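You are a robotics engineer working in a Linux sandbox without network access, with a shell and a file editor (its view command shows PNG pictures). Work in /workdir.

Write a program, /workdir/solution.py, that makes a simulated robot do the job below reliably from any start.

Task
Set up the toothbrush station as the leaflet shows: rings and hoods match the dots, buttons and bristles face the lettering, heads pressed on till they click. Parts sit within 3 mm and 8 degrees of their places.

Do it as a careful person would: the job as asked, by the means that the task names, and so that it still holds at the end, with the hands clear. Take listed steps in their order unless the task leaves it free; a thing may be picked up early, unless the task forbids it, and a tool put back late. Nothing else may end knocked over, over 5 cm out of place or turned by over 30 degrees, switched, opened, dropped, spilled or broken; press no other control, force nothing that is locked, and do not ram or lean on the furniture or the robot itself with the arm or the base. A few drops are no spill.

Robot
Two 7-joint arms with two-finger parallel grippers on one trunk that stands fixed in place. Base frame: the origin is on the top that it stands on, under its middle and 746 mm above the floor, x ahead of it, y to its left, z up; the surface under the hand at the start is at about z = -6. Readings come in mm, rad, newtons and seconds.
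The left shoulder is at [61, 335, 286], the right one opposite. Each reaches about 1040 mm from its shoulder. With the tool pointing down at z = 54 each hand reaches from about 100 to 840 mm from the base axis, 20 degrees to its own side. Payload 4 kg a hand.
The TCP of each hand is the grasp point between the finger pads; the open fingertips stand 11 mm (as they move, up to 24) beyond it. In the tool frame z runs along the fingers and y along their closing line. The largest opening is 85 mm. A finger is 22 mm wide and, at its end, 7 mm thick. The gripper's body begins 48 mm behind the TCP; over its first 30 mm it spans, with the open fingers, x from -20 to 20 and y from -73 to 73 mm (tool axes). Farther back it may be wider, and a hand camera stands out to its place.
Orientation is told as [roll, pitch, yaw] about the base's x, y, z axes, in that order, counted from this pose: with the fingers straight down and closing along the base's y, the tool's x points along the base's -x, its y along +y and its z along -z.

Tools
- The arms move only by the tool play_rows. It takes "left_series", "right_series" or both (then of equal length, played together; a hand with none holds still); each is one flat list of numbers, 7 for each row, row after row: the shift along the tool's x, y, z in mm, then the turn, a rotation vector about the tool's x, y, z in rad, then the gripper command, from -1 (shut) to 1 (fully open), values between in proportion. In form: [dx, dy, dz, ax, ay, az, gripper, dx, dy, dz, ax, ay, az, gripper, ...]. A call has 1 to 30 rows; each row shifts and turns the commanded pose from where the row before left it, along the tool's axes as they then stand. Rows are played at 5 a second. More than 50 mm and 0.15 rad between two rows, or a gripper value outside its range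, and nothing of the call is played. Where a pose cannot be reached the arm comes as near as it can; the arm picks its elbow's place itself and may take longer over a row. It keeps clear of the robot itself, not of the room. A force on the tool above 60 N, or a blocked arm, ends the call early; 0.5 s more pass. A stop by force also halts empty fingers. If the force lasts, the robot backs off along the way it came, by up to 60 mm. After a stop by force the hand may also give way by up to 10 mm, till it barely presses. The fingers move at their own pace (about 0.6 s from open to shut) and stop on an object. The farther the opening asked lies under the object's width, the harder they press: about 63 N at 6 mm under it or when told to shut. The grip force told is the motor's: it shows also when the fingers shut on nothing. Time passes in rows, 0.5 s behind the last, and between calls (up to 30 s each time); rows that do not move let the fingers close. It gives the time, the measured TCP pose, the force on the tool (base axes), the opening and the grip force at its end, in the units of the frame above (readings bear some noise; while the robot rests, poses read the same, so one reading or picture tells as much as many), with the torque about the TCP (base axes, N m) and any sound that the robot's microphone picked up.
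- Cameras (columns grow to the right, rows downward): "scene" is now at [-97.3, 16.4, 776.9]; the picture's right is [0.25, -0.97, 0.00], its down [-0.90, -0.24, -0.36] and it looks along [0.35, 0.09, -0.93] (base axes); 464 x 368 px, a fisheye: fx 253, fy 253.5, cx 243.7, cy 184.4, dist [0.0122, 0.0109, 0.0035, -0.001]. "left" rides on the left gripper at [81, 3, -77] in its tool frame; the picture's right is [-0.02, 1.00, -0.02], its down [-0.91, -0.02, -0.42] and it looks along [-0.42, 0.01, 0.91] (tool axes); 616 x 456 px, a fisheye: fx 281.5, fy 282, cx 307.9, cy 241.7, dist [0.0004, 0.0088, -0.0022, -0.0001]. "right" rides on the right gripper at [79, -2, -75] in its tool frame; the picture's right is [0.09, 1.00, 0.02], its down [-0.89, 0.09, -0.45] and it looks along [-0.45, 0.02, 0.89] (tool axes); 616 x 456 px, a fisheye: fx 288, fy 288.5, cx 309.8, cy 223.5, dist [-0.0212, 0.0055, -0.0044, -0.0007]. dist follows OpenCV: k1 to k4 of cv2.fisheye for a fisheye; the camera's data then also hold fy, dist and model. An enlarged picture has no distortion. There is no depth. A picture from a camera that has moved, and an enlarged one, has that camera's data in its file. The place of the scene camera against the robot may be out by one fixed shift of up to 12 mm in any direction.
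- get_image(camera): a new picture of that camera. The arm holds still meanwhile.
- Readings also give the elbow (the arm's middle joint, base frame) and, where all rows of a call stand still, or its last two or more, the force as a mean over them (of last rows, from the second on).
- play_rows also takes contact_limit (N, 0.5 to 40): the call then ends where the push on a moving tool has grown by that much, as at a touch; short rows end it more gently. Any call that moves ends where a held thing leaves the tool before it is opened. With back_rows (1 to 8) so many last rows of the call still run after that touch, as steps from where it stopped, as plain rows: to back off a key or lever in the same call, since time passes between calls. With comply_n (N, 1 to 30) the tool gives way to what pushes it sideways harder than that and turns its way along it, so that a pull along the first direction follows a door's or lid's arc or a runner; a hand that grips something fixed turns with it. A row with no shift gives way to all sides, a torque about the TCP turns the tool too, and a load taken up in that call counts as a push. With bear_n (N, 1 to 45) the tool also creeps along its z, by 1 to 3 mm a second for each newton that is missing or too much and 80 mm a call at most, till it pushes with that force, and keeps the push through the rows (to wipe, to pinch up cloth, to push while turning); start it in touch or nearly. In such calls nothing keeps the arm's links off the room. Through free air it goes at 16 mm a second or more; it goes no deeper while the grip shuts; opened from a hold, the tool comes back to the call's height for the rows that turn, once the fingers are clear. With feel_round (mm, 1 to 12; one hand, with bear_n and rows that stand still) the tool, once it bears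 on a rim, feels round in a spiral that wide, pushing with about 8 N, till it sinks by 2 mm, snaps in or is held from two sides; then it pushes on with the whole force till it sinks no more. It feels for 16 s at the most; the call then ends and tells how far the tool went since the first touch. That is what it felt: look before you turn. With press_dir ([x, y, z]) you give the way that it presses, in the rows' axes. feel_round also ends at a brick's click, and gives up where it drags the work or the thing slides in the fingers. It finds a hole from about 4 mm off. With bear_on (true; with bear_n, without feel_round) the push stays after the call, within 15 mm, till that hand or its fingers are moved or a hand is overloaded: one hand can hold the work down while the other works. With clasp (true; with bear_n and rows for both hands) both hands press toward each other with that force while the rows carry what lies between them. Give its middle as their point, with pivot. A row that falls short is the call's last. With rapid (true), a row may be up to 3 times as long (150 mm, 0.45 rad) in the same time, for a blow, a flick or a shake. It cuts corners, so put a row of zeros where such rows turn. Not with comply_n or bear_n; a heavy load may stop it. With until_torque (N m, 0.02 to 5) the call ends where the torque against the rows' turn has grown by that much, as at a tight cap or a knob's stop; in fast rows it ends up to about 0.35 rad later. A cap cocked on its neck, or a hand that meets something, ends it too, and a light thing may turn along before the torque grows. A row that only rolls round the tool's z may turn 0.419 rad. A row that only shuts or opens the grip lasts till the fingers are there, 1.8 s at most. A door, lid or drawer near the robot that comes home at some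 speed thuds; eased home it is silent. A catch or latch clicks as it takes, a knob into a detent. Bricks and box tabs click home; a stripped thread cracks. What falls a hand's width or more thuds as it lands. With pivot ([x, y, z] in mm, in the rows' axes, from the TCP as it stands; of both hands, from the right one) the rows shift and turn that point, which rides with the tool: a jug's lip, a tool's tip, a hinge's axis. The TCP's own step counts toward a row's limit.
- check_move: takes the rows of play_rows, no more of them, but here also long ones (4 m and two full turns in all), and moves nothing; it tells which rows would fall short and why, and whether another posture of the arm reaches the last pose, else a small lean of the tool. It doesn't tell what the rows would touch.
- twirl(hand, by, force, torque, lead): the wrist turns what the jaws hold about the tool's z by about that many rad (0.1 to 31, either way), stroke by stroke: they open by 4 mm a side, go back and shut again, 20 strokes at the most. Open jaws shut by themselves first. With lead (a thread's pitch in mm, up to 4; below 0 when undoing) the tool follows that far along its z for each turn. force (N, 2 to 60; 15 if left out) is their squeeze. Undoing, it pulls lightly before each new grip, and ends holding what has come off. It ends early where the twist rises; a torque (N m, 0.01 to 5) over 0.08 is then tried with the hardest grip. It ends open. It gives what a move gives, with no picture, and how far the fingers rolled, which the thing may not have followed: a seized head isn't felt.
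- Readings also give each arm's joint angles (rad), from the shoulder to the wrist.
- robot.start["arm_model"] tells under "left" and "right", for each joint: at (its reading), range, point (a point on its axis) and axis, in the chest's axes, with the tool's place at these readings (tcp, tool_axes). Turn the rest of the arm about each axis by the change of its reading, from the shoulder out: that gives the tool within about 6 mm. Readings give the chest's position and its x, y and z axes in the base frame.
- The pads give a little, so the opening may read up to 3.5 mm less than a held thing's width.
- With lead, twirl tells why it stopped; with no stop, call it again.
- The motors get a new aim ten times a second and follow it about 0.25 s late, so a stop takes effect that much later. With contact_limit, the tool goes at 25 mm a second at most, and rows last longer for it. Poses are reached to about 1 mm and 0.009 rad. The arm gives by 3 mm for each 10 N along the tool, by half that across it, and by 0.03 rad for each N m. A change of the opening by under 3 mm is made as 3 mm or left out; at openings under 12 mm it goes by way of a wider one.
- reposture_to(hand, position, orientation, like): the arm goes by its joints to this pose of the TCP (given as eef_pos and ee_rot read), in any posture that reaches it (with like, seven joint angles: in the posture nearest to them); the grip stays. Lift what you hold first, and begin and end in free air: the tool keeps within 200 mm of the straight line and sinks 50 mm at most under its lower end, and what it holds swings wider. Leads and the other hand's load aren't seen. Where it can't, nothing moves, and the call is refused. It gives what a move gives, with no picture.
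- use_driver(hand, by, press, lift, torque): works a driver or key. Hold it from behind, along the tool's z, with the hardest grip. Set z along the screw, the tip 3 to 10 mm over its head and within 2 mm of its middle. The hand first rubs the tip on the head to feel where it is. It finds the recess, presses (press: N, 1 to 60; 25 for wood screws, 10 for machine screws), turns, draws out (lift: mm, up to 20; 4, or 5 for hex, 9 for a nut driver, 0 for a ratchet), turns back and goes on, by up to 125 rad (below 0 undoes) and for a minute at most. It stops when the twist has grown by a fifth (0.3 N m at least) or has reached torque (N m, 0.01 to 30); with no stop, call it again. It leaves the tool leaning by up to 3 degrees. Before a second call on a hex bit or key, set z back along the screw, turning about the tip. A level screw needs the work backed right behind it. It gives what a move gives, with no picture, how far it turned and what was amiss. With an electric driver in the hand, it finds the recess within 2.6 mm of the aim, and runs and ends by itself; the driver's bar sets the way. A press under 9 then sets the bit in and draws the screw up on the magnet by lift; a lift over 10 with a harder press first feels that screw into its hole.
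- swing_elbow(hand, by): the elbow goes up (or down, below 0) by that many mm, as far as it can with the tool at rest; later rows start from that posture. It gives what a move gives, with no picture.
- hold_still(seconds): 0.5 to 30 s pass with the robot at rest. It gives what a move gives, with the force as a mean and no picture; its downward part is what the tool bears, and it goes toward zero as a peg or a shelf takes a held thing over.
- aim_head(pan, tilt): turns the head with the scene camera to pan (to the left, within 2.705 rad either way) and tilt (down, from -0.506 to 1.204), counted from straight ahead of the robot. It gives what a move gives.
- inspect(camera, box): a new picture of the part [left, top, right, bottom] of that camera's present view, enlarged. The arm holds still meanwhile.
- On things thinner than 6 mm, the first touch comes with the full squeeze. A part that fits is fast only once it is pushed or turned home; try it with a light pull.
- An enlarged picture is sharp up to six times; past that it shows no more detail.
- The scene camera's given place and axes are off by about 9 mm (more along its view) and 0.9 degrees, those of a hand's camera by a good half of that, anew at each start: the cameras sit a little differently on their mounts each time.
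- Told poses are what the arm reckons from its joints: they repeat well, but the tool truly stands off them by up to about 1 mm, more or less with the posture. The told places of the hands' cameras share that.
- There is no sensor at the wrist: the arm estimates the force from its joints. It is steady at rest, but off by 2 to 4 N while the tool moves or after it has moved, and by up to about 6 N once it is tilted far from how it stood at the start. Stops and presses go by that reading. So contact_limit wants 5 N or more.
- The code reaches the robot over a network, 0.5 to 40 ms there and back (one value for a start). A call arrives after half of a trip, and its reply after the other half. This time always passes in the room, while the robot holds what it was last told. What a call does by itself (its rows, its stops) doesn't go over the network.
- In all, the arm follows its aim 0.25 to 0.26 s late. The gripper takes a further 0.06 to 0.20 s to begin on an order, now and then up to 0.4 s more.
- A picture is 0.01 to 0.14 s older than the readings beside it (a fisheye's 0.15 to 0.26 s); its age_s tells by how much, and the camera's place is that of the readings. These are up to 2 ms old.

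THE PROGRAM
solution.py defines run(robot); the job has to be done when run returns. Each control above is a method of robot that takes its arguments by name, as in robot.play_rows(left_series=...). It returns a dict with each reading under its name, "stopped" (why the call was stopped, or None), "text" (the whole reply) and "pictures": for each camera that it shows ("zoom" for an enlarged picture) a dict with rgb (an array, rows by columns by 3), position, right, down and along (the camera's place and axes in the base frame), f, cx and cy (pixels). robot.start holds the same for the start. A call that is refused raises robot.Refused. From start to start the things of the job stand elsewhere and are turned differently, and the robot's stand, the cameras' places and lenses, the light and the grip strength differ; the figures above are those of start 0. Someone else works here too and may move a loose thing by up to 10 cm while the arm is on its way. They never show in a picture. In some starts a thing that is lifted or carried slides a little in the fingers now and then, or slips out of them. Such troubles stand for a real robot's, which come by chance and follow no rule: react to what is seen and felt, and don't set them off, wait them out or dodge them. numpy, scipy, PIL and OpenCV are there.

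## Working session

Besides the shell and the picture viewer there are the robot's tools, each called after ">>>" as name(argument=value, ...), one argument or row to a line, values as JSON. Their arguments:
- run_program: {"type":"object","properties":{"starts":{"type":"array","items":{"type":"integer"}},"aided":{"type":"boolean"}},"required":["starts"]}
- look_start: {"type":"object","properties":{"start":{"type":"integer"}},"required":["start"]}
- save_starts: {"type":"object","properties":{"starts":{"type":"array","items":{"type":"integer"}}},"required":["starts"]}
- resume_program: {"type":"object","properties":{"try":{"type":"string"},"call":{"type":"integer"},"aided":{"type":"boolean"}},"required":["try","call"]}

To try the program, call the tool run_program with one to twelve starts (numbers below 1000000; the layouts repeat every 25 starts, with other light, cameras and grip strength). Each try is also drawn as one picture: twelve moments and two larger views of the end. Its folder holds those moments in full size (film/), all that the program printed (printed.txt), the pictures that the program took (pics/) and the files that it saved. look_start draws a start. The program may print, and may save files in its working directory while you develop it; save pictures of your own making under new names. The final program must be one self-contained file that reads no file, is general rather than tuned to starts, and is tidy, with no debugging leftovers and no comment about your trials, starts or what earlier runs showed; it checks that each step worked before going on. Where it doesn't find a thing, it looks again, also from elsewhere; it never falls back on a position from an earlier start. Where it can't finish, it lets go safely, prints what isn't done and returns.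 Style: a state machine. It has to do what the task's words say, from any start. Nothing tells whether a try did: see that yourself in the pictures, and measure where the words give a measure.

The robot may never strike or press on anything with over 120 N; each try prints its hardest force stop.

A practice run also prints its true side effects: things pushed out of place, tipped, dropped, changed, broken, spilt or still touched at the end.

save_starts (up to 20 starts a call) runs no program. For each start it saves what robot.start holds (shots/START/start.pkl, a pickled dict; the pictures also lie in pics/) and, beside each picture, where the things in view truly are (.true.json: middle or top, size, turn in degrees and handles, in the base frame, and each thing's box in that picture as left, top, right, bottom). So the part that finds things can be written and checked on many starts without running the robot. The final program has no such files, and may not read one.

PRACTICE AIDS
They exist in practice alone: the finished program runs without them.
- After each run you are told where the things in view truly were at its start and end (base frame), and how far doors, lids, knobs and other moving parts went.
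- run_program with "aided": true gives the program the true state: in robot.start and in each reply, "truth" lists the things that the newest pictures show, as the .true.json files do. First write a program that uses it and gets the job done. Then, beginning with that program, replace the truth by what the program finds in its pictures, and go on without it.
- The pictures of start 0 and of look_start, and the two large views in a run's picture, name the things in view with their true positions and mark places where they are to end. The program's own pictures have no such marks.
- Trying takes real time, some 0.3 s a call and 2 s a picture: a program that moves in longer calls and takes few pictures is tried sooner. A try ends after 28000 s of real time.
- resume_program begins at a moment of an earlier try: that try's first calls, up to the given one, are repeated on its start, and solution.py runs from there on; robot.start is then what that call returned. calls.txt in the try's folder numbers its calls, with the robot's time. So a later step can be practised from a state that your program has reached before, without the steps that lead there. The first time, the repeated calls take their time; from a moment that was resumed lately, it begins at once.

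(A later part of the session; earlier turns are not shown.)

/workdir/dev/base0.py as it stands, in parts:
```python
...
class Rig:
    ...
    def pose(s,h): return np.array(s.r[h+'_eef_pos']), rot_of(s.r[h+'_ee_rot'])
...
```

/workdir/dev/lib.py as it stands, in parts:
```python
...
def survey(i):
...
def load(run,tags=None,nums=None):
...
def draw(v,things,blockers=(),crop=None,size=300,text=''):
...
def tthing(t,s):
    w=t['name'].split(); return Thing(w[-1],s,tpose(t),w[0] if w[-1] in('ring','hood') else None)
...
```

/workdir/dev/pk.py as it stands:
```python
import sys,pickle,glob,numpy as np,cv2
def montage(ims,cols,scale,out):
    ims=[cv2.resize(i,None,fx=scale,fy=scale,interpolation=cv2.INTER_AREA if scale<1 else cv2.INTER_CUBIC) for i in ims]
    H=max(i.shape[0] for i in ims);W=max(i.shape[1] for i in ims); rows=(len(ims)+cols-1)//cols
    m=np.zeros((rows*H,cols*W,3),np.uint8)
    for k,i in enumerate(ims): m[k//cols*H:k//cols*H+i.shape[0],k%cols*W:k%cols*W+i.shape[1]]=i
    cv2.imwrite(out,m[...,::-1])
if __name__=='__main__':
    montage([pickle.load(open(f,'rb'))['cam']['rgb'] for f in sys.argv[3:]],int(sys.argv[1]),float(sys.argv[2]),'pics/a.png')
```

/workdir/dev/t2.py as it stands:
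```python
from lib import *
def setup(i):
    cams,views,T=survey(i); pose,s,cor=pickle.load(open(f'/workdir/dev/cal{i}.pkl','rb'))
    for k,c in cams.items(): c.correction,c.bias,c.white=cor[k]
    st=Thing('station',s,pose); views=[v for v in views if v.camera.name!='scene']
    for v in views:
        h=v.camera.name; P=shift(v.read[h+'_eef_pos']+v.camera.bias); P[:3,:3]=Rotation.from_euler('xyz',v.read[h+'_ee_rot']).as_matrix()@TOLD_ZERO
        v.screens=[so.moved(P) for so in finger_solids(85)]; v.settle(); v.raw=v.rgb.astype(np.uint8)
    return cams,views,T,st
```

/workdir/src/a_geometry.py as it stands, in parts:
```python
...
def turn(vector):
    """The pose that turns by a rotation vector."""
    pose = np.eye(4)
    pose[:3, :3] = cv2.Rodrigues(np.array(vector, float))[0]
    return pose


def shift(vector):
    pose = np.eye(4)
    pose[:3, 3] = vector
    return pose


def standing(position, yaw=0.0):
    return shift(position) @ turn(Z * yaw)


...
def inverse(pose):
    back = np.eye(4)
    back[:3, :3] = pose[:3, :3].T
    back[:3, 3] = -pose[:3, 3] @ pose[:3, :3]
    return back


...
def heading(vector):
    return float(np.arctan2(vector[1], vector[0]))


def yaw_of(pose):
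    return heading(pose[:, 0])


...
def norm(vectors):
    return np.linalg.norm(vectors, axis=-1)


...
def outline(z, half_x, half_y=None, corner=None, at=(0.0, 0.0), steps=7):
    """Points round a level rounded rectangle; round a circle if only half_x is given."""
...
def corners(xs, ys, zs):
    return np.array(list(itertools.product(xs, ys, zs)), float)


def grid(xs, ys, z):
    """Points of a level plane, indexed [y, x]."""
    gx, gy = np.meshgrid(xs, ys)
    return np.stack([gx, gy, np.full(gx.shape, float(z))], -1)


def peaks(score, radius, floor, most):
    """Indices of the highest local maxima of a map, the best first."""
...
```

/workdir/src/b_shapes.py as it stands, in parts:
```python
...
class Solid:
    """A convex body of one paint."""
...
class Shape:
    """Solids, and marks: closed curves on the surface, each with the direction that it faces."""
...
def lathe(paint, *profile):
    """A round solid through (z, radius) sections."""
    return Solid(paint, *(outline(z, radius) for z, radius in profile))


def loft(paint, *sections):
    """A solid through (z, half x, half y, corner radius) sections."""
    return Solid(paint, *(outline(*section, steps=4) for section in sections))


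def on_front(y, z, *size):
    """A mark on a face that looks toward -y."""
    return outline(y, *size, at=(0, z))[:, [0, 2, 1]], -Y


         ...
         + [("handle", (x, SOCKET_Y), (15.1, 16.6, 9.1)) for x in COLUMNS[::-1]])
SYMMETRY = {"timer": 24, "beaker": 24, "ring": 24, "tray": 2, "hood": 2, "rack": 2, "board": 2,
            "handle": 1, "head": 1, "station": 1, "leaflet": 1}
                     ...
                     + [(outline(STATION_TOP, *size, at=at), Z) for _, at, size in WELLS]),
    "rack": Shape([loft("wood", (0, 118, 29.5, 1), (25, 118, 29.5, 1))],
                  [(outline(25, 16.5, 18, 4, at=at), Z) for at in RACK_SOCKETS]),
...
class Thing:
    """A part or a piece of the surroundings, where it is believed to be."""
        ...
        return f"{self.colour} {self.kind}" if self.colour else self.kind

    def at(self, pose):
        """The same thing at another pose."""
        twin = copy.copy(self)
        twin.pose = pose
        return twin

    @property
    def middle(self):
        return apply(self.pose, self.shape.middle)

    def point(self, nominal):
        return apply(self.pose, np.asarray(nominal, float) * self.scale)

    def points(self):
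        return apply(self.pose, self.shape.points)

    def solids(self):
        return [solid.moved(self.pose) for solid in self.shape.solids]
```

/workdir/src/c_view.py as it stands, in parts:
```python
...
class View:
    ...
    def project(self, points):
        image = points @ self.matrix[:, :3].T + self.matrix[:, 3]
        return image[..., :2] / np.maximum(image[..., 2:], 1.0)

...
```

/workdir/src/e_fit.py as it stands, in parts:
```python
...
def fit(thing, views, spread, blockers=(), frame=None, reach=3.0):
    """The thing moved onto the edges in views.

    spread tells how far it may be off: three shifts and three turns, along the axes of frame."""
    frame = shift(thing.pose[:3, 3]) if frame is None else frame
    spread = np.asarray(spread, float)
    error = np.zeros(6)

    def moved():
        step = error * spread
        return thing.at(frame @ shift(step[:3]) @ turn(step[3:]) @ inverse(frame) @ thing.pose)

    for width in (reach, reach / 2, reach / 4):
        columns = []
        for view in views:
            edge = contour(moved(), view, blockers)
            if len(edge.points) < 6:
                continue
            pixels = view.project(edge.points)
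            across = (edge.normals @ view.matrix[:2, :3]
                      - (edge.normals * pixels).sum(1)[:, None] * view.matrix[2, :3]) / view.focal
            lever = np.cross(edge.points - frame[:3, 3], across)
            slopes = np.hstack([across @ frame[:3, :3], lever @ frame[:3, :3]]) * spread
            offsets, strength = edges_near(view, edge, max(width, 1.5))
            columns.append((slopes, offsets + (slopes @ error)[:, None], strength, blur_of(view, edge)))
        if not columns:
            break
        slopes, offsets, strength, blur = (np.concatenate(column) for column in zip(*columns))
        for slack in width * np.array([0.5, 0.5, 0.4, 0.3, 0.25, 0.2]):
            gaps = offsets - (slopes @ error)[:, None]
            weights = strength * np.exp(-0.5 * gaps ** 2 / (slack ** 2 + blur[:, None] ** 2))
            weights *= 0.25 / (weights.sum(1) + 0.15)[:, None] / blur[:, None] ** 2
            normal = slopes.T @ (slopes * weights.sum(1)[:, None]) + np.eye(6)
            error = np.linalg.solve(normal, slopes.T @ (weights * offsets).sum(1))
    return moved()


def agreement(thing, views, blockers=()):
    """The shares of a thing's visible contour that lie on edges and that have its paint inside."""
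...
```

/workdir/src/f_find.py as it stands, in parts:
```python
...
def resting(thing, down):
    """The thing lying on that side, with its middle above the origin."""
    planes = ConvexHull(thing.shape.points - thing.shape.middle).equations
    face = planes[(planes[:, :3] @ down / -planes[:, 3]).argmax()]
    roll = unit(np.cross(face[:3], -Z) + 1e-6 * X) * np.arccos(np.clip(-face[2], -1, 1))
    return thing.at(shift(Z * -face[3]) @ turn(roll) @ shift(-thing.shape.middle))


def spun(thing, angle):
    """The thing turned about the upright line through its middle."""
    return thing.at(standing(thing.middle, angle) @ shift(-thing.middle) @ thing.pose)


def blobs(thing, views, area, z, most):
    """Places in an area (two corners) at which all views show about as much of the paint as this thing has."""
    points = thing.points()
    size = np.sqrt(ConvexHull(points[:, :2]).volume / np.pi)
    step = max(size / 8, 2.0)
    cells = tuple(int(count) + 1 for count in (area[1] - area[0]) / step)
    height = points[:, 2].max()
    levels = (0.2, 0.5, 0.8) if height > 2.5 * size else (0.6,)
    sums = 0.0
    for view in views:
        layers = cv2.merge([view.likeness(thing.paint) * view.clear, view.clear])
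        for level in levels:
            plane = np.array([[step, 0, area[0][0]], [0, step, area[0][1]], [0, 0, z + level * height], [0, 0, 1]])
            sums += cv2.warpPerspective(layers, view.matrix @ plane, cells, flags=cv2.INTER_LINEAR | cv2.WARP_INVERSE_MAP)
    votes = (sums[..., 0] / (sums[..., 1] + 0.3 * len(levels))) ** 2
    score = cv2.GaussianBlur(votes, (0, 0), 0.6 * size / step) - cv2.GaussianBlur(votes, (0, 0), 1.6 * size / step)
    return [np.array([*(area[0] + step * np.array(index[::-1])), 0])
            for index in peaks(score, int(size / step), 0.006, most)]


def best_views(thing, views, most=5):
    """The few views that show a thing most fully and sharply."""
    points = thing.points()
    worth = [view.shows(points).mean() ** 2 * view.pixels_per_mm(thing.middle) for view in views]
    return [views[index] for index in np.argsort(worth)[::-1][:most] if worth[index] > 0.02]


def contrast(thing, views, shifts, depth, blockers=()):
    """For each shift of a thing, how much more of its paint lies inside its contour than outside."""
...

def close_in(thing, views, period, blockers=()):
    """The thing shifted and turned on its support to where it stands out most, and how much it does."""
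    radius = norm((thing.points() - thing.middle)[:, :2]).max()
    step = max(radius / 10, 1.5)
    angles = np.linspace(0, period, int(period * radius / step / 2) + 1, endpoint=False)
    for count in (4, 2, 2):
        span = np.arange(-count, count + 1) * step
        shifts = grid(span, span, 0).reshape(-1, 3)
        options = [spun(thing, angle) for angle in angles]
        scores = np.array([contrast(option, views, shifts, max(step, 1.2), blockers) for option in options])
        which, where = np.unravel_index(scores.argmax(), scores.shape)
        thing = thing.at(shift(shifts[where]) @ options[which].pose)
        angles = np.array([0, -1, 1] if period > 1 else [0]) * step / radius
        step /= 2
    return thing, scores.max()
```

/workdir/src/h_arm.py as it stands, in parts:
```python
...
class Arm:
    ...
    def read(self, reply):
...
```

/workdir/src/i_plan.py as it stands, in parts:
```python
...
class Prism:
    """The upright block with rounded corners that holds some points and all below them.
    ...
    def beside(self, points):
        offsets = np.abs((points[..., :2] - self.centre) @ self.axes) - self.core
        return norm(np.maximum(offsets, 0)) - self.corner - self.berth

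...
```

View /workdir/pics/a.png

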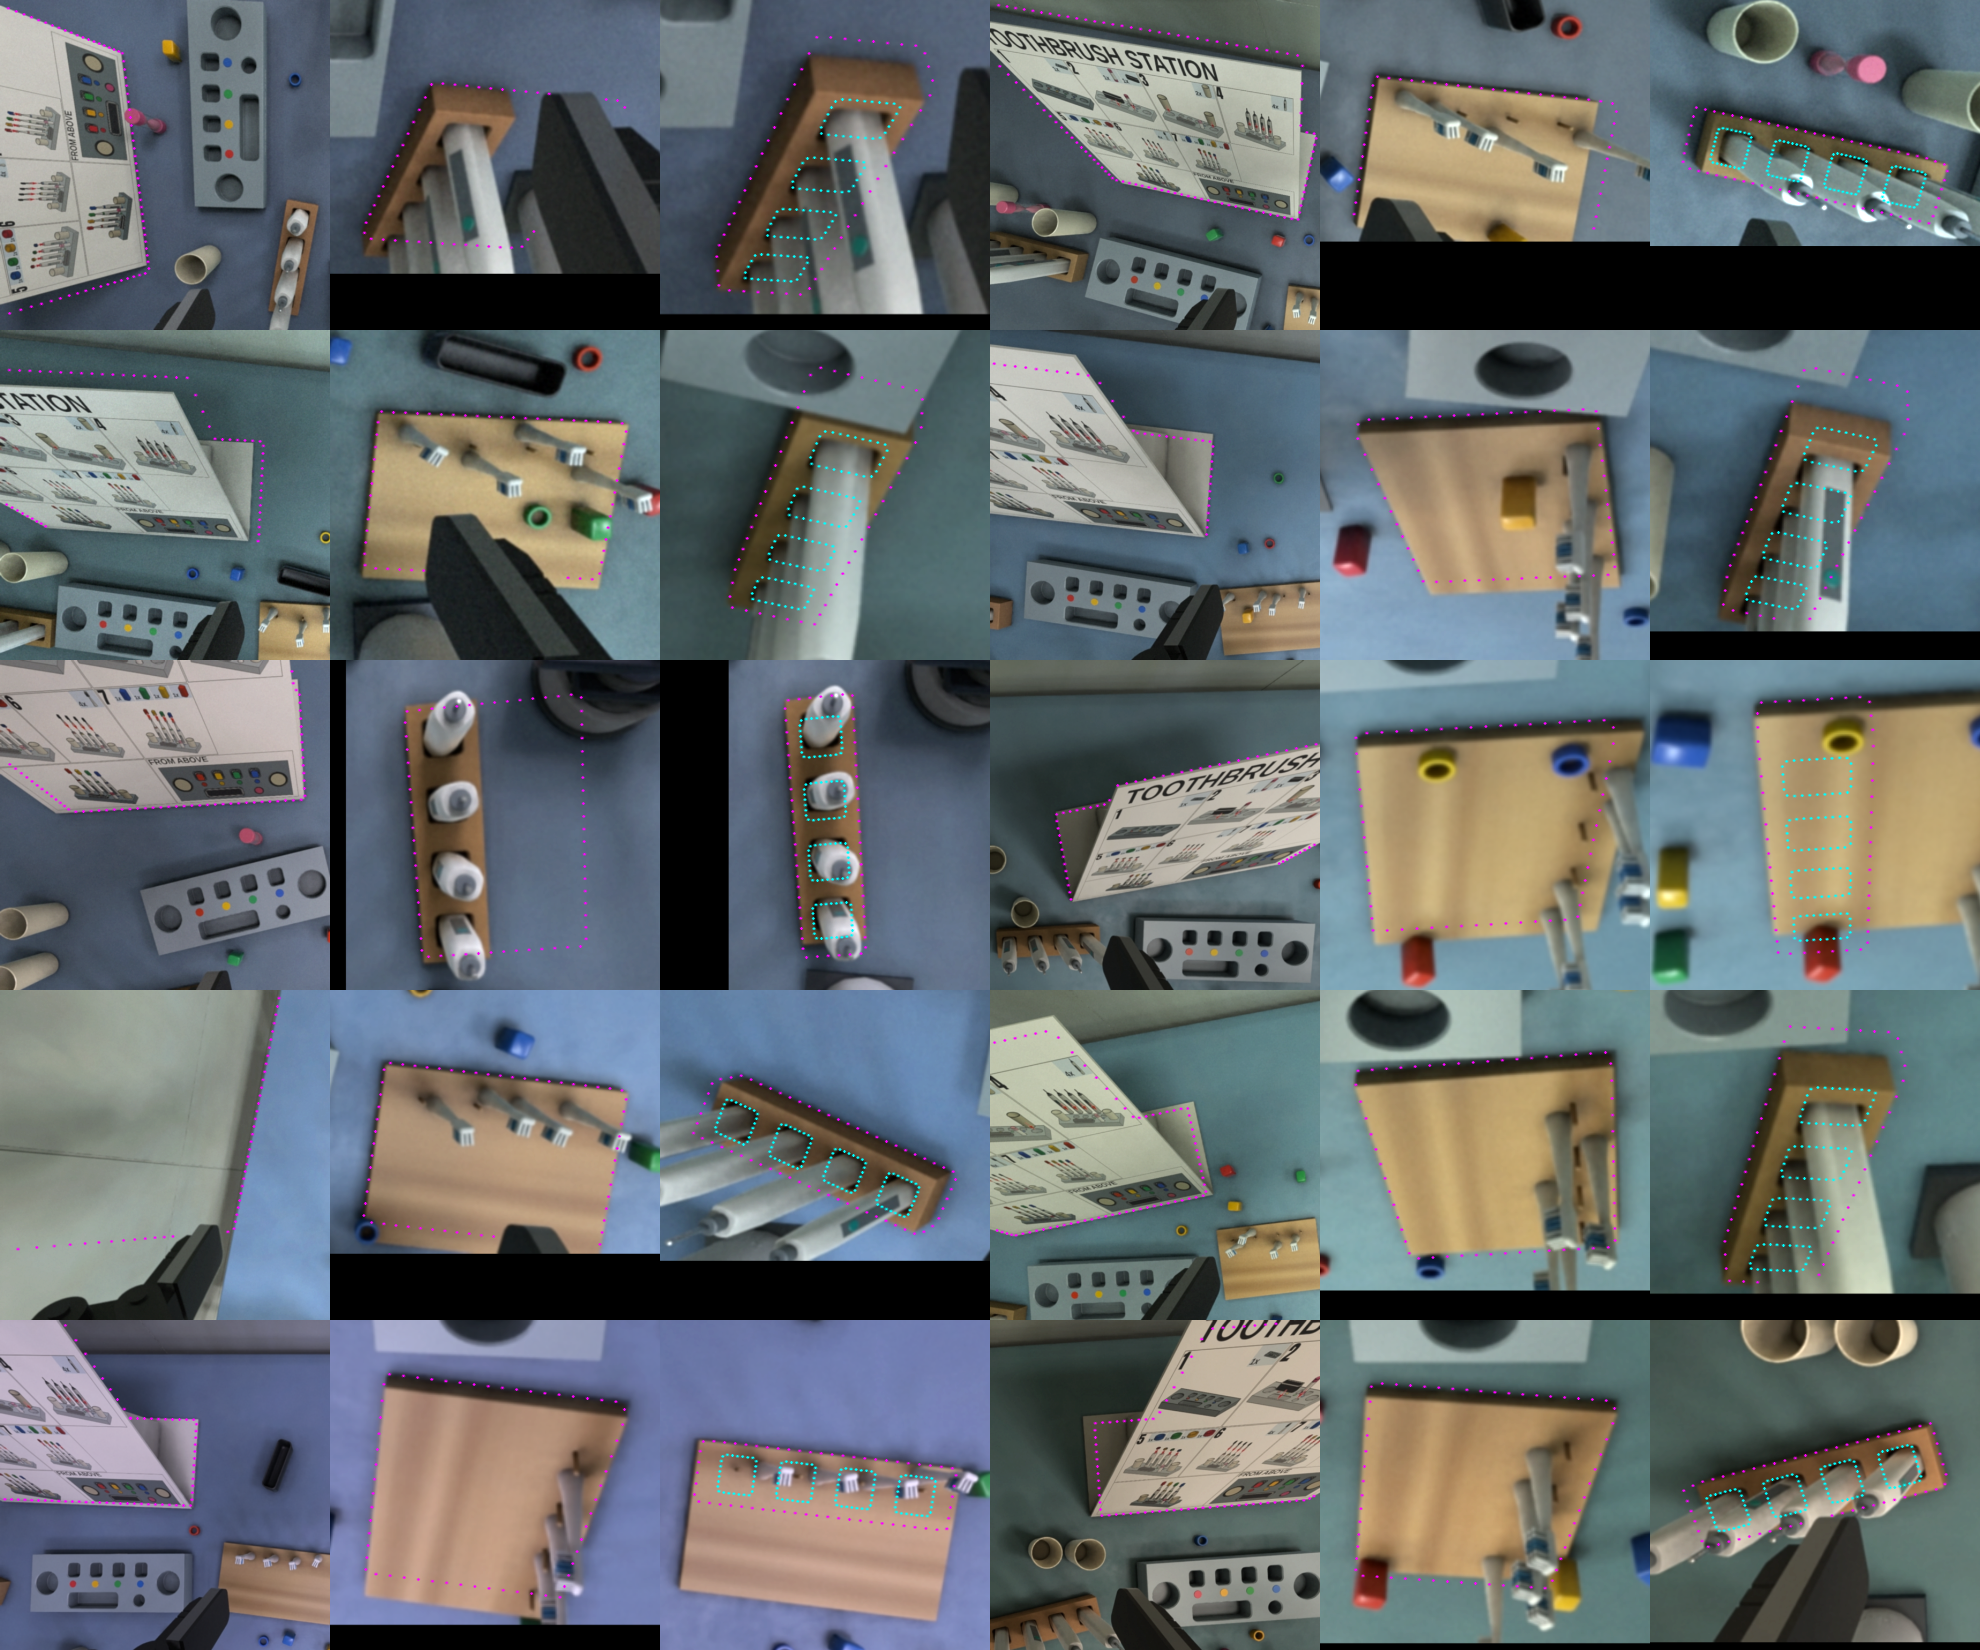

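```bash
cd /workdir && python - <<'E'
p='src/b_shapes.py'; s=open(p).read()
s=s.replace('''    @property
    def middle(self):''','''    def grown(self, share):
        return Thing(self.kind, self.scale * (1 + share), self.pose, self.colour) if share else self

    @property
    def middle(self):''')
s=s.replace('''SYMMETRY = {''','''OWN_SIZE = ("leaflet", "board", "rack")
SYMMETRY = {''')
open(p,'w').write(s)
p='src/e_fit.py'; s=open(p).read()
s=s.replace('''    spread = np.asarray(spread, float)
    error = np.zeros(6)
''','''    spread = np.array([*spread, 0.03 * (thing.kind in OWN_SIZE)])
    error = np.zeros(7)
''')
s=s.replace('turn(step[3:]) @ inverse(frame) @ thing.pose)','turn(step[3:6]) @ inverse(frame) @ thing.pose).grown(step[6])')
s=s.replace('''            slopes = np.hstack([across @ frame[:3, :3], lever @ frame[:3, :3]]) * spread
''','''            swell = ((edge.points - thing.pose[:3, 3]) * across).sum(1)
            slopes = np.column_stack([across @ frame[:3, :3], lever @ frame[:3, :3], swell]) * spread
''')
s=s.replace('np.eye(6)','np.eye(7)')
open(p,'w').write(s)
p='src/f_find.py'; s=open(p).read()
a=s.index('def close_in')
s=s[:a]+'''def close_in(thing, views, period, blockers=()):
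    """The thing shifted and turned on its support to where it stands out most, and how much it does."""
    radius = norm((thing.points() - thing.middle)[:, :2]).max()
    step = max(radius / 10, 1.5)
    angles = np.linspace(0, period, int(period * radius / step / 2) + 1, endpoint=False) if period > 1 else [0]
    growths = [0]
    for count in (4, 2, 2, 2):
        span = np.arange(-count, count + 1) * step
        shifts = grid(span, span, 0).reshape(-1, 3)
        options = [spun(thing, angle).grown(growth) for angle in angles for growth in growths]
        scores = np.array([contrast(option, views, shifts, max(step, 1.2), blockers) for option in options])
        which, where = np.unravel_index(scores.argmax(), scores.shape)
        thing = options[which].at(shift(shifts[where]) @ options[which].pose)
        if scores.max() < 0.15 or step < 1:
            break
        changes = np.array([0, -1, 1]) * step / radius
        angles, growths = changes if period > 1 else [0], changes / 2 if thing.kind in OWN_SIZE else [0]
        step /= 2
    return thing, scores.max()
'''
s=s.replace('''    return [np.array([*(area[0] + step * np.array(index[::-1])), 0])
            for index in peaks(score, int(size / step), 0.006, most)]''','''    return [(np.array([*(area[0] + step * np.array(index[::-1])), 0]), score[index])
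            for index in peaks(score, int(size / step), 0.006, most)]''')
open(p,'w').write(s)
E
cd dev && cat > t10.py <<'E'
from t2 import *
AREA=np.array([[-80.,-680],[760,620]])
def ps(t): return '(%.0f %.0f %.0f° s%.3f)'%(*t.middle[:2],np.degrees(yaw_of(t.pose)),t.scale)
ims=[]
if __name__=='__main__':
  for i in map(int,sys.argv[1:]):
    cams,V,T,st=setup(i); z=st.pose[2,3]; known=[st]; print(i,'s %.3f'%st.scale,end=' ')
    for kind in('leaflet','board'):
        t0=time.time(); th=resting(Thing(kind,1.0,np.eye(4)),-Z); res=[]
        for p,b in blobs(th,V,AREA*[1,0.7] if kind=='leaflet' else AREA,z,2):
            g=th.at(shift(p+Z*z)@th.pose); vs=best_views(g,V,10); g,sc=close_in(g,vs,2*np.pi/SYMMETRY[kind]); vs=best_views(g,V,10); g=fit(g,vs,(5,5,0,0,0,.05),reach=6); res.append((sc*b,g,b,agreement(g,vs)))
        res.sort(key=lambda r:-r[0]); known.append(res[0][1])
        print(kind,ps(res[0][1]),' '.join('[%.2f b%.2f %.2f/%.2f]'%(sc/p,p,*a) for sc,g,p,a in res[:2]),end=' ')
    H=sorted([tthing(t,st.scale) for t in T if 'handle' in t['name']],key=lambda h:h.middle[1]); bl=[s for h in H for s in h.solids()]
    g=Thing('rack',1,standing(np.r_[np.mean([h.middle for h in H],0)[:2],z],heading(H[-1].middle-H[0].middle))); vs=best_views(g,V,8)
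    for r in(8,3): g=fit(g,vs,(3,3,0,0,0,.03),bl,reach=r)
    known.append(g); print('rack s%.3f'%g.scale,'pitch %.1f'%(norm(H[-1].middle-H[0].middle)/3),'%.1f'%(H[0].pose[2,3]-z),np.array(agreement(g,vs,bl)))
    ims.append(draw(vs[0],[g],bl,g.points(),240)); ims.append(draw(best_views(known[2],V)[0],[known[2]],(),known[2].points(),240))
    pickle.dump([(k.kind,k.scale,k.pose) for k in known],open(f'big{i}.pkl','wb'))
  montage(ims,5,1,'/workdir/pics/a.png')
E
python t10.py 0 1 2 3 4 5 6 7 8 9
```

```text
0 s 1.029 leaflet (581 79 -90° s0.959) [0.89 b0.29 0.60/0.90] [0.33 b0.16 0.45/0.81] board (357 -376 109° s0.970) [0.60 b0.36 0.75/0.62] [0.42 b0.10 0.48/0.41] rack s0.986 pitch 57.6 6.3 [0.69 0.77]
1 s 1.005 leaflet (548 -212 -97° s0.952) [0.93 b0.23 0.75/0.85] [0.21 b0.23 0.11/0.73] board (225 -491 88° s0.934) [0.58 b0.30 0.72/0.58] [0.26 b0.07 0.31/0.32] rack s1.003 pitch 56.5 6.2 [0.7  0.66]
2 s 0.969 leaflet (533 -109 -98° s0.956) [0.96 b0.31 0.70/0.93] [0.12 b0.17 0.16/0.55] board (207 -412 83° s1.033) [0.62 b0.39 0.69/0.63] [0.27 b0.07 0.33/0.33] rack s0.964 pitch 54.1 6.3 [0.69 0.6 ]
3 s 0.928 leaflet (520 -34 -96° s1.056) [0.82 b0.33 0.65/0.89] [0.15 b0.16 0.17/0.60] board (227 -374 95° s0.936) [0.59 b0.27 0.74/0.52] [0.40 b0.08 0.40/0.33] rack s0.918 pitch 52.2 5.1 [0.74 0.56]
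4 s 0.954 leaflet (581 72 -90° s1.061) [0.90 b0.29 0.71/0.81] [0.53 b0.21 0.54/0.95] board (371 -338 101° s0.933) [0.59 b0.38 0.76/0.63] [0.55 b0.11 0.55/0.55] rack s0.952 pitch 53.7 6.7 [0.69 0.62]
5 s 0.946 leaflet (501 141 -75° s0.998) [0.88 b0.29 0.75/0.98] [0.15 b0.20 0.17/0.65] board (344 -327 93° s1.042) [0.72 b0.47 0.77/0.63] [0.24 b0.07 0.30/0.30] rack s0.940 pitch 52.8 5.9 [0.7  0.61]
6 s 0.949 leaflet (574 -61 -105° s1.068) [0.91 b0.28 0.75/0.92] [0.13 b0.16 0.12/0.38] board (214 -396 88° s1.063) [0.56 b0.29 0.74/0.44] [0.47 b0.09 0.49/0.30] rack s0.914 pitch 53.3 6.3 [0.75 0.68]
7 s 0.975 leaflet (495 -16 -79° s1.038) [0.84 b0.36 0.64/0.90] [0.15 b0.17 0.16/0.50] board (303 -370 96° s0.990) [0.70 b0.40 0.77/0.62] [0.40 b0.10 0.50/0.43] rack s0.966 pitch 54.7 5.7 [0.71 0.61]
8 s 0.937 leaflet (566 55 -88° s1.017) [0.84 b0.31 0.65/0.90] [0.12 b0.19 0.15/0.56] board (336 -340 88° s0.941) [0.65 b0.38 0.73/0.62] [0.26 b0.08 0.35/0.30] rack s0.913 pitch 52.4 5.9 [0.74 0.65]
9 s 1.008 leaflet (566 60 -86° s1.055) [0.93 b0.31 0.62/0.94] [0.27 b0.17 0.35/0.78] board (324 -341 88° s0.961) [0.60 b0.41 0.66/0.66] [0.22 b0.08 0.37/0.36] rack s1.009 pitch 56.6 6.0 [0.71 0.68]
```

```bash
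cd /workdir && python - <<'E'
p='src/b_shapes.py'; s=open(p).read()
s=s.replace('OWN_SIZE = ("leaflet", "board", "rack")','OWN_SIZE = ("leaflet", "board")').replace('(0, 118, 29.5, 1), (25, 118, 29.5, 1)','(0, 117, 29, 1), (25, 117, 29, 1)')
open(p,'w').write(s)
E
cd dev && sed -i "s/g=Thing('rack',1,/g=Thing('rack',st.scale,/" t10.py && python t10.py 0 1 2 3 4 5 6 7 8 9 >/dev/null; cat > t11.py <<'E'
from t10 import *
for i in map(int,sys.argv[1:]):
    cams,V,T,st=setup(i); z=st.pose[2,3]; big={k[0]:Thing(*k) for k in pickle.load(open(f'big{i}.pkl','rb'))}
    bl=[s for k in big.values() for s in k.solids()]; board=Prism(big['board'].points()); t0=time.time()
    print(i,end=' ')
    for kind,col,n in[('handle',None,4),('beaker',None,2),('timer',None,1),('tray',None,1),('head',None,4)]+[(k,c,1) for k in('hood','ring') for c in('red','yellow','green','blue')]:
        th=resting(Thing(kind,st.scale,np.eye(4),col),-Z); res=[]
        for p,b in blobs(th,V,AREA,z+4,n+4):
            zz=board.top if board.beside(p)<0 else z+6*(kind=='handle')
            g=th.at(shift(p+Z*zz)@th.pose); vs=best_views(g,V,6); g,sc=close_in(g,vs,2*np.pi/SYMMETRY[kind],bl); g=fit(g,vs,(2,2,0,0,0,.2),bl,reach=2); a=agreement(g,vs,bl)
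            d=min([norm((g.middle-t['centre'])[:2]) for t in T if t['name'].endswith(str(g))]+[99])
            res.append((sc*a[0],d,b,sc,*a))
        res.sort(key=lambda r:-r[0]); w=res[min(n,len(res))-1] if res else (0,)*6; nx=res[n] if len(res)>n else (0,)*6
        print('%s%s %.1f %02d,%02d>%02d,%02d'%((col or ' ')[0],kind[:2],max(r[1] for r in res[:n]),w[3]*100,w[4]*100,nx[3]*100,nx[4]*100),end='|')
    print(' %.0fs'%(time.time()-t0))
E
python t11.py 0 1 2 3 4 5 6 7 8 9
```

```text
0  ha 0.8 58,59>22,23| be 1.3 61,83>21,18| ti 0.3 88,83>04,32| tr 2.3 25,57>14,30| he 99.0 32,40>24,39|rho 0.8 40,69>27,27|yho 1.3 44,56>23,34|gho 0.9 42,51>33,29|bho 0.5 62,67>35,35|rri 1.2 71,71>25,47|yri 0.9 69,70>32,40|gri 0.8 81,68>24,38|bri 0.5 90,84>39,45| 10s
1  ha 1.0 46,70>20,36| be 0.9 54,82>13,21| ti 0.5 61,77>04,44| tr 4.1 55,64>24,41| he 99.0 20,37>24,27|rho 0.8 57,67>34,36|yho 0.2 59,74>19,33|gho 1.1 75,74>44,44|bho 0.5 56,74>40,46|rri 0.9 88,76>34,41|yri 1.5 34,80>34,54|gri 1.4 76,71>43,52|bri 0.9 84,79>26,44| 9s
2  ha 0.6 43,80>21,30| be 0.6 67,81>14,19| ti 0.5 86,84>05,40| tr 3.9 43,59>23,41| he 99.0 17,41>13,35|rho 0.9 66,81>26,37|yho 1.6 35,60>39,44|gho 1.2 65,77>42,56|bho 0.5 59,69>36,39|rri 0.8 64,67>33,44|yri 1.1 76,71>38,54|gri 0.4 86,77>34,52|bri 0.2 92,80>55,55| 9s
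3  ha 1.0 51,61>21,20| be 1.0 42,89>09,13| ti 0.8 92,87>08,16| tr 99.0 33,44>30,40| he 99.0 28,56>33,41|rho 1.2 24,65>28,36|yho 0.5 50,74>15,35|gho 0.6 77,74>38,34|bho 1.0 61,71>23,30|rri 1.4 63,70>19,40|yri 0.7 40,71>26,41|gri 0.4 90,76>40,47|bri 1.0 68,71>45,46| 9s
4  ha 0.7 52,74>22,24| be 0.9 57,87>12,21| ti 0.6 72,86>00,00| tr 2.4 42,60>13,29| he 99.0 34,44>29,31|rho 1.9 50,66>27,44|yho 0.9 36,49>31,39|gho 0.1 78,73>25,25|bho 0.6 58,68>27,37|rri 99.0 32,45>52,00|yri 0.7 61,71>34,43|gri 0.5 87,77>39,37|bri 1.0 65,70>36,47| 9s
5  ha 1.8 67,50>16,20| be 1.8 71,81>12,27| ti 0.5 89,82>04,25| tr 3.0 35,53>27,51| he 99.0 25,38>25,37|rho 0.7 44,51>33,33|yho 2.8 39,55>19,29|gho 1.5 67,67>29,31|bho 3.0 36,49>14,31|rri 0.5 84,72>28,37|yri 0.4 77,75>27,38|gri 1.5 84,74>49,44|bri 0.8 52,73>31,37| 9s
6  ha 0.8 49,63>30,26| be 1.2 44,84>19,13| ti 0.3 76,74>33,21| tr 2.8 47,61>21,31| he 99.0 29,34>18,44|rho 1.3 48,61>14,32|yho 3.1 54,68>15,25|gho 1.2 74,72>40,36|bho 0.9 60,64>17,47|rri 0.4 32,69>32,40|yri 99.0 53,53>39,69|gri 0.5 91,81>43,46|bri 3.6 38,59>46,43| 9s
7  ha 0.8 55,59>28,34| be 1.1 58,79>10,17| ti 0.4 67,84>00,00| tr 1.1 51,55>24,31| he 99.0 22,37>22,35|rho 0.6 50,64>43,51|yho 3.0 45,52>33,32|gho 1.2 90,77>33,36|bho 0.4 66,70>29,36|rri 1.3 76,75>39,39|yri 1.3 80,74>40,45|gri 1.3 82,73>50,46|bri 1.8 68,73>50,48| 9s
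8  ha 1.3 50,63>15,21| be 1.0 46,91>09,19| ti 0.7 76,79>05,30| tr 0.9 45,63>17,34| he 99.0 18,36>14,44|rho 1.1 40,70>38,36|yho 1.7 25,62>23,29|gho 1.0 63,70>25,30|bho 1.9 56,71>30,34|rri 1.8 87,77>34,40|yri 0.8 61,80>24,50|gri 0.7 73,70>38,43|bri 0.5 68,68>39,51| 9s
9  ha 0.9 60,69>13,22| be 1.0 51,74>13,25| ti 1.0 89,85>08,30| tr 2.7 56,53>16,42| he 99.0 25,46>30,34|rho 1.3 78,79>12,37|yho 2.5 42,54>21,33|gho 1.0 74,72>41,40|bho 0.9 61,70>32,35|rri 1.0 38,83>37,43|yri 1.0 52,78>20,41|gri 2.0 75,67>37,44|bri 0.5 94,85>44,43| 9s
```

```bash
cd /workdir/dev && cat > t12.py <<'E'
from lib import *
ims=[]
for run,s in(('010_start8',0.937),('010_start7',0.978)):
  for v in load(run,['tray_pre','tray_far','tray_after']):
    th=tthing([t for t in v.truth if 'tray' in t['name']][0],s)
    print(v.number,v.tag,[t for t in v.truth if 'tray' in t['name']][0]['size'])
    v.raw=(255*(v.raw/255)**0.6).astype(np.uint8); ims.append(draw(v,[th],(),th.points(),400))
montage(ims[:3]+ims[-3:],3,1,'/workdir/pics/a.png')
E
python t12.py; ls ../runs/005_start3 | tr '\n' ' '
```

```text
65 tray_far [103.0, 30.0, 32.0]
67 tray_pre [103.0, 30.0, 32.0]
82 tray_after [103.0, 30.0, 32.0]
66 tray_far [107.0, 31.0, 33.0]
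68 tray_pre [107.0, 31.0, 33.0]
83 tray_after [107.0, 31.0, 33.0]
calls.txt film film.png pics printed.txt solution.py v001_head_above.pkl v002_head_grip.pkl v003_head_held.pkl v004_head_side0.pkl v005_head_side0x.pkl v006_head_side0x.pkl v007_head_side1.pkl v008_head_side1x.pkl v009_head_side1x.pkl v010_head_under.pkl v011_hood_above.pkl v012_hood_grip.pkl v013_hood_held.pkl v014_hood_side0.pkl v015_hood_side1.pkl v016_hood_under.pkl v017_ring_above.pkl v018_ring_grip.pkl v019_ring_held.pkl v020_ring_side0.pkl v021_ring_side1.pkl v022_ring_under.pkl v023_timer_above.pkl v024_timer_grip.pkl v025_timer_held.pkl v026_timer_side0.pkl v027_timer_side1.pkl v028_timer_under.pkl v029_beaker_above.pkl v030_beaker_grip.pkl v031_beaker_held.pkl v032_beaker_side0.pkl v033_beaker_side1.pkl v034_beaker_under.pkl v035_handle_above.pkl v036_handle_grip.pkl v037_handle_held.pkl v038_handle_side0.pkl v039_handle_side0x.pkl v040_handle_side0x.pkl v041_handle_side1.pkl v042_handle_side1x.pkl v043_handle_side1x.pkl v044_handle_under.pkl 
```

View /workdir/pics/a.png

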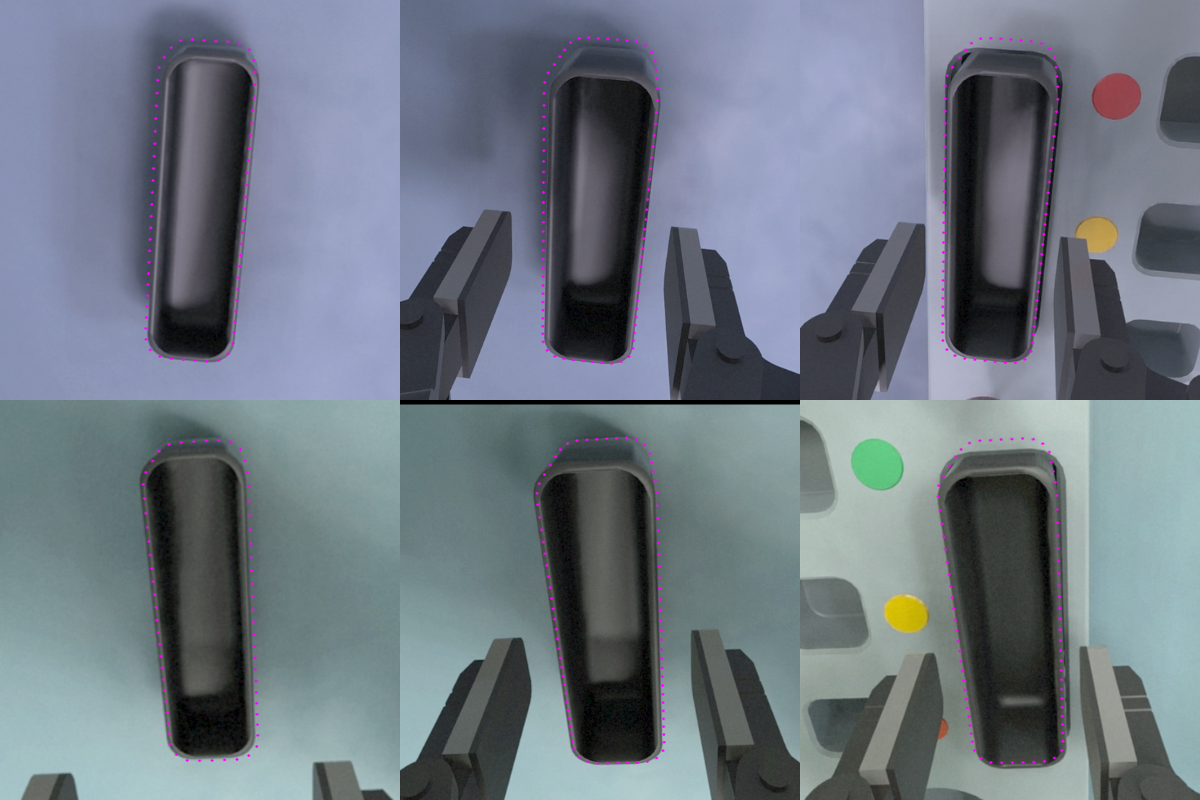

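```bash
cd /workdir/dev && cat > t13.py <<'E'
from lib import *
def sets(kind):
    out=[]
    for run,s in(('010_start8',0.937),('010_start7',0.978)):
        V=load(run,[kind+'_pre',kind+'_far'])
        for a,b in zip(V[::2],V[1::2]):
            th=min([tthing(t,s) for t in b.truth if kind in t['name']],key=lambda t:norm(b.project(t.middle)-308))
            if norm(b.project(th.middle)-308)>150 or [t for t in b.truth if kind in t['name'] and t['tilt']>3]: continue
            bl=[so for t in b.truth for so in tthing(t,s).solids() if 5<norm(tthing(t,s).middle-th.middle)<150]
            if kind=='handle': bl.append(Solid('x',corners((-60,60),(-60,60),(-5,19))+th.pose[:3,3]))
            out.append(([a,b],th,bl))
    return out
def tune(kind,build,x,S,spread=(2,2,1.5,0,0,0.1),steps=(0.5,0.25,0.12)):
    x=np.array(x,float)
    def score(x,keep=False):
        SHAPES[kind]=build(*x); r=[]
        for k,(vs,th,bl) in enumerate(S):
            f=fit(Thing(kind,th.scale,th.pose,th.colour),vs,spread,bl,reach=3 if keep else 1.5); r.append(agreement(f,vs,bl)[0])
            if keep: S[k]=(vs,f,bl)
        return np.mean(r)
    first=best=score(x,True)
    for st in steps:
        for rep in range(2):
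            for k in range(len(x)):
                for d in(st,-st):
                    while True:
                        y=x.copy(); y[k]+=d; sc=score(y)
                        if sc>best+0.001: best,x=sc,y
                        else: break
        best=score(x,True)
    print(kind,len(S),'%.2f -> %.2f'%(first,best),x)
if __name__=='__main__':
  B={'tray':(lambda a,b,c,d,e,w:Shape([loft("black",(34,a-w,b-w,c-w),(34.1,a-w,b-w,c-w)),loft("steel",(0,d,e,c-1),(34,a,b,c))]),[55,16,8,53.5,14.5,1.6]),
  'ring':(lambda r,c,c0,b:Shape([lathe("own",(0,r-c0),(c0,r),(8.8-c,r),(8.8,r-c))],[(outline(8.8,b),Z)]),[10.7,.6,.6,8]),
  'hood':(lambda a,b,c,t,h:Shape([loft("own",(0,a,b,c),(h-t,a,b,c),(h,a-t,b-t,max(c-t,1)))]),[9.6,11.2,3.5,1.5,29]),
  'timer':(lambda r,c,m,g:Shape([lathe("pink",(0,r-c),(c,r),(13.7-c,r),(13.7,r-c)),lathe("pink",(58.3,r-c),(58.3+c,r),(72-c,r),(72,r-c)),lathe("pink",(13.7,g),(24,g),(36,1)),lathe("pink",(36,1),(48,g),(58.3,g))],[(outline(72,m),Z)]),[12,1,11,8]),
  'beaker':(lambda a,b,c,m:Shape([lathe("cream",(0,a),(2,b),(78,c))],[(outline(78,m),Z)]),[21.7,23.4,27,25.2]),
  'handle':(lambda a,b,c,t,u,zz,pw,ph,pz,br,bz:Shape([loft("white",(0,11,12.5,6),(2,a,b,c),(zz*4,a,b,c),(126,a-t,b-t*1.1,c-.5),(128,a-u,b-u*1.1,c-1)),lathe("collar",(128,7),(135.7,7),(137,5.7)),lathe("steel",(137,2),(160,2),(161,1))],[on_front(-14.7,pz*2,pw,ph*2,1),on_front(-15.5,bz*2,br)]),[13,14.5,8,1.5,2.4,25.5,7,14,34,5,42.5])}
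  for k in sys.argv[1:]: tune(k,*B[k],sets(k))
E
(python t13.py tray ring hood timer beaker &  python t13.py handle; wait)
```

```text
handle 7 0.87 -> 0.90 [12.5  14.5   8.    1.88  2.4  25.25  7.   14.   34.    5.   42.5 ]
tray 2 0.80 -> 0.85 [54.87 15.62  8.49 52.88 14.5   1.97]
ring 5 0.86 -> 0.90 [10.7  -0.15  1.1   7.38]
hood 6 0.84 -> 0.91 [ 8.97 10.7   3.75  1.75 28.88]
timer 2 0.86 -> 0.86 [11.87  1.   11.    8.  ]
beaker 4 0.92 -> 0.94 [21.7  23.15 27.25 25.08]
```

```bash
cd /workdir && python dev/pk.py 4 0.5 runs/005_start3/v0{14,15,16,12,20,22,05,08,06,10,39,42}_*.pkl; cd dev; python - <<'E'
from lib import *
for i in (0,1,9):
    cams,V,T=survey(i); print({t['name'].split()[-1]:t['size'] for t in T})
E
```

```text
{'handle': [27.0, 30.0, 166.0], 'ring': [22.0, 22.0, 9.0], 'hood': [20.0, 23.0, 30.0], 'beaker': [56.0, 56.0, 80.0], 'tray': [113.0, 33.0, 35.0], 'timer': [25.0, 25.0, 74.0]}
{'handle': [26.0, 29.0, 162.0], 'ring': [22.0, 22.0, 9.0], 'hood': [19.0, 23.0, 29.0], 'beaker': [54.0, 54.0, 79.0], 'tray': [111.0, 32.0, 34.0], 'timer': [24.0, 24.0, 72.0], 'head': [16.0, 21.0, 78.0]}
{'handle': [26.0, 29.0, 162.0], 'ring': [22.0, 22.0, 9.0], 'hood': [19.0, 23.0, 29.0], 'beaker': [54.0, 54.0, 79.0], 'tray': [111.0, 32.0, 34.0], 'timer': [24.0, 24.0, 73.0]}
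```

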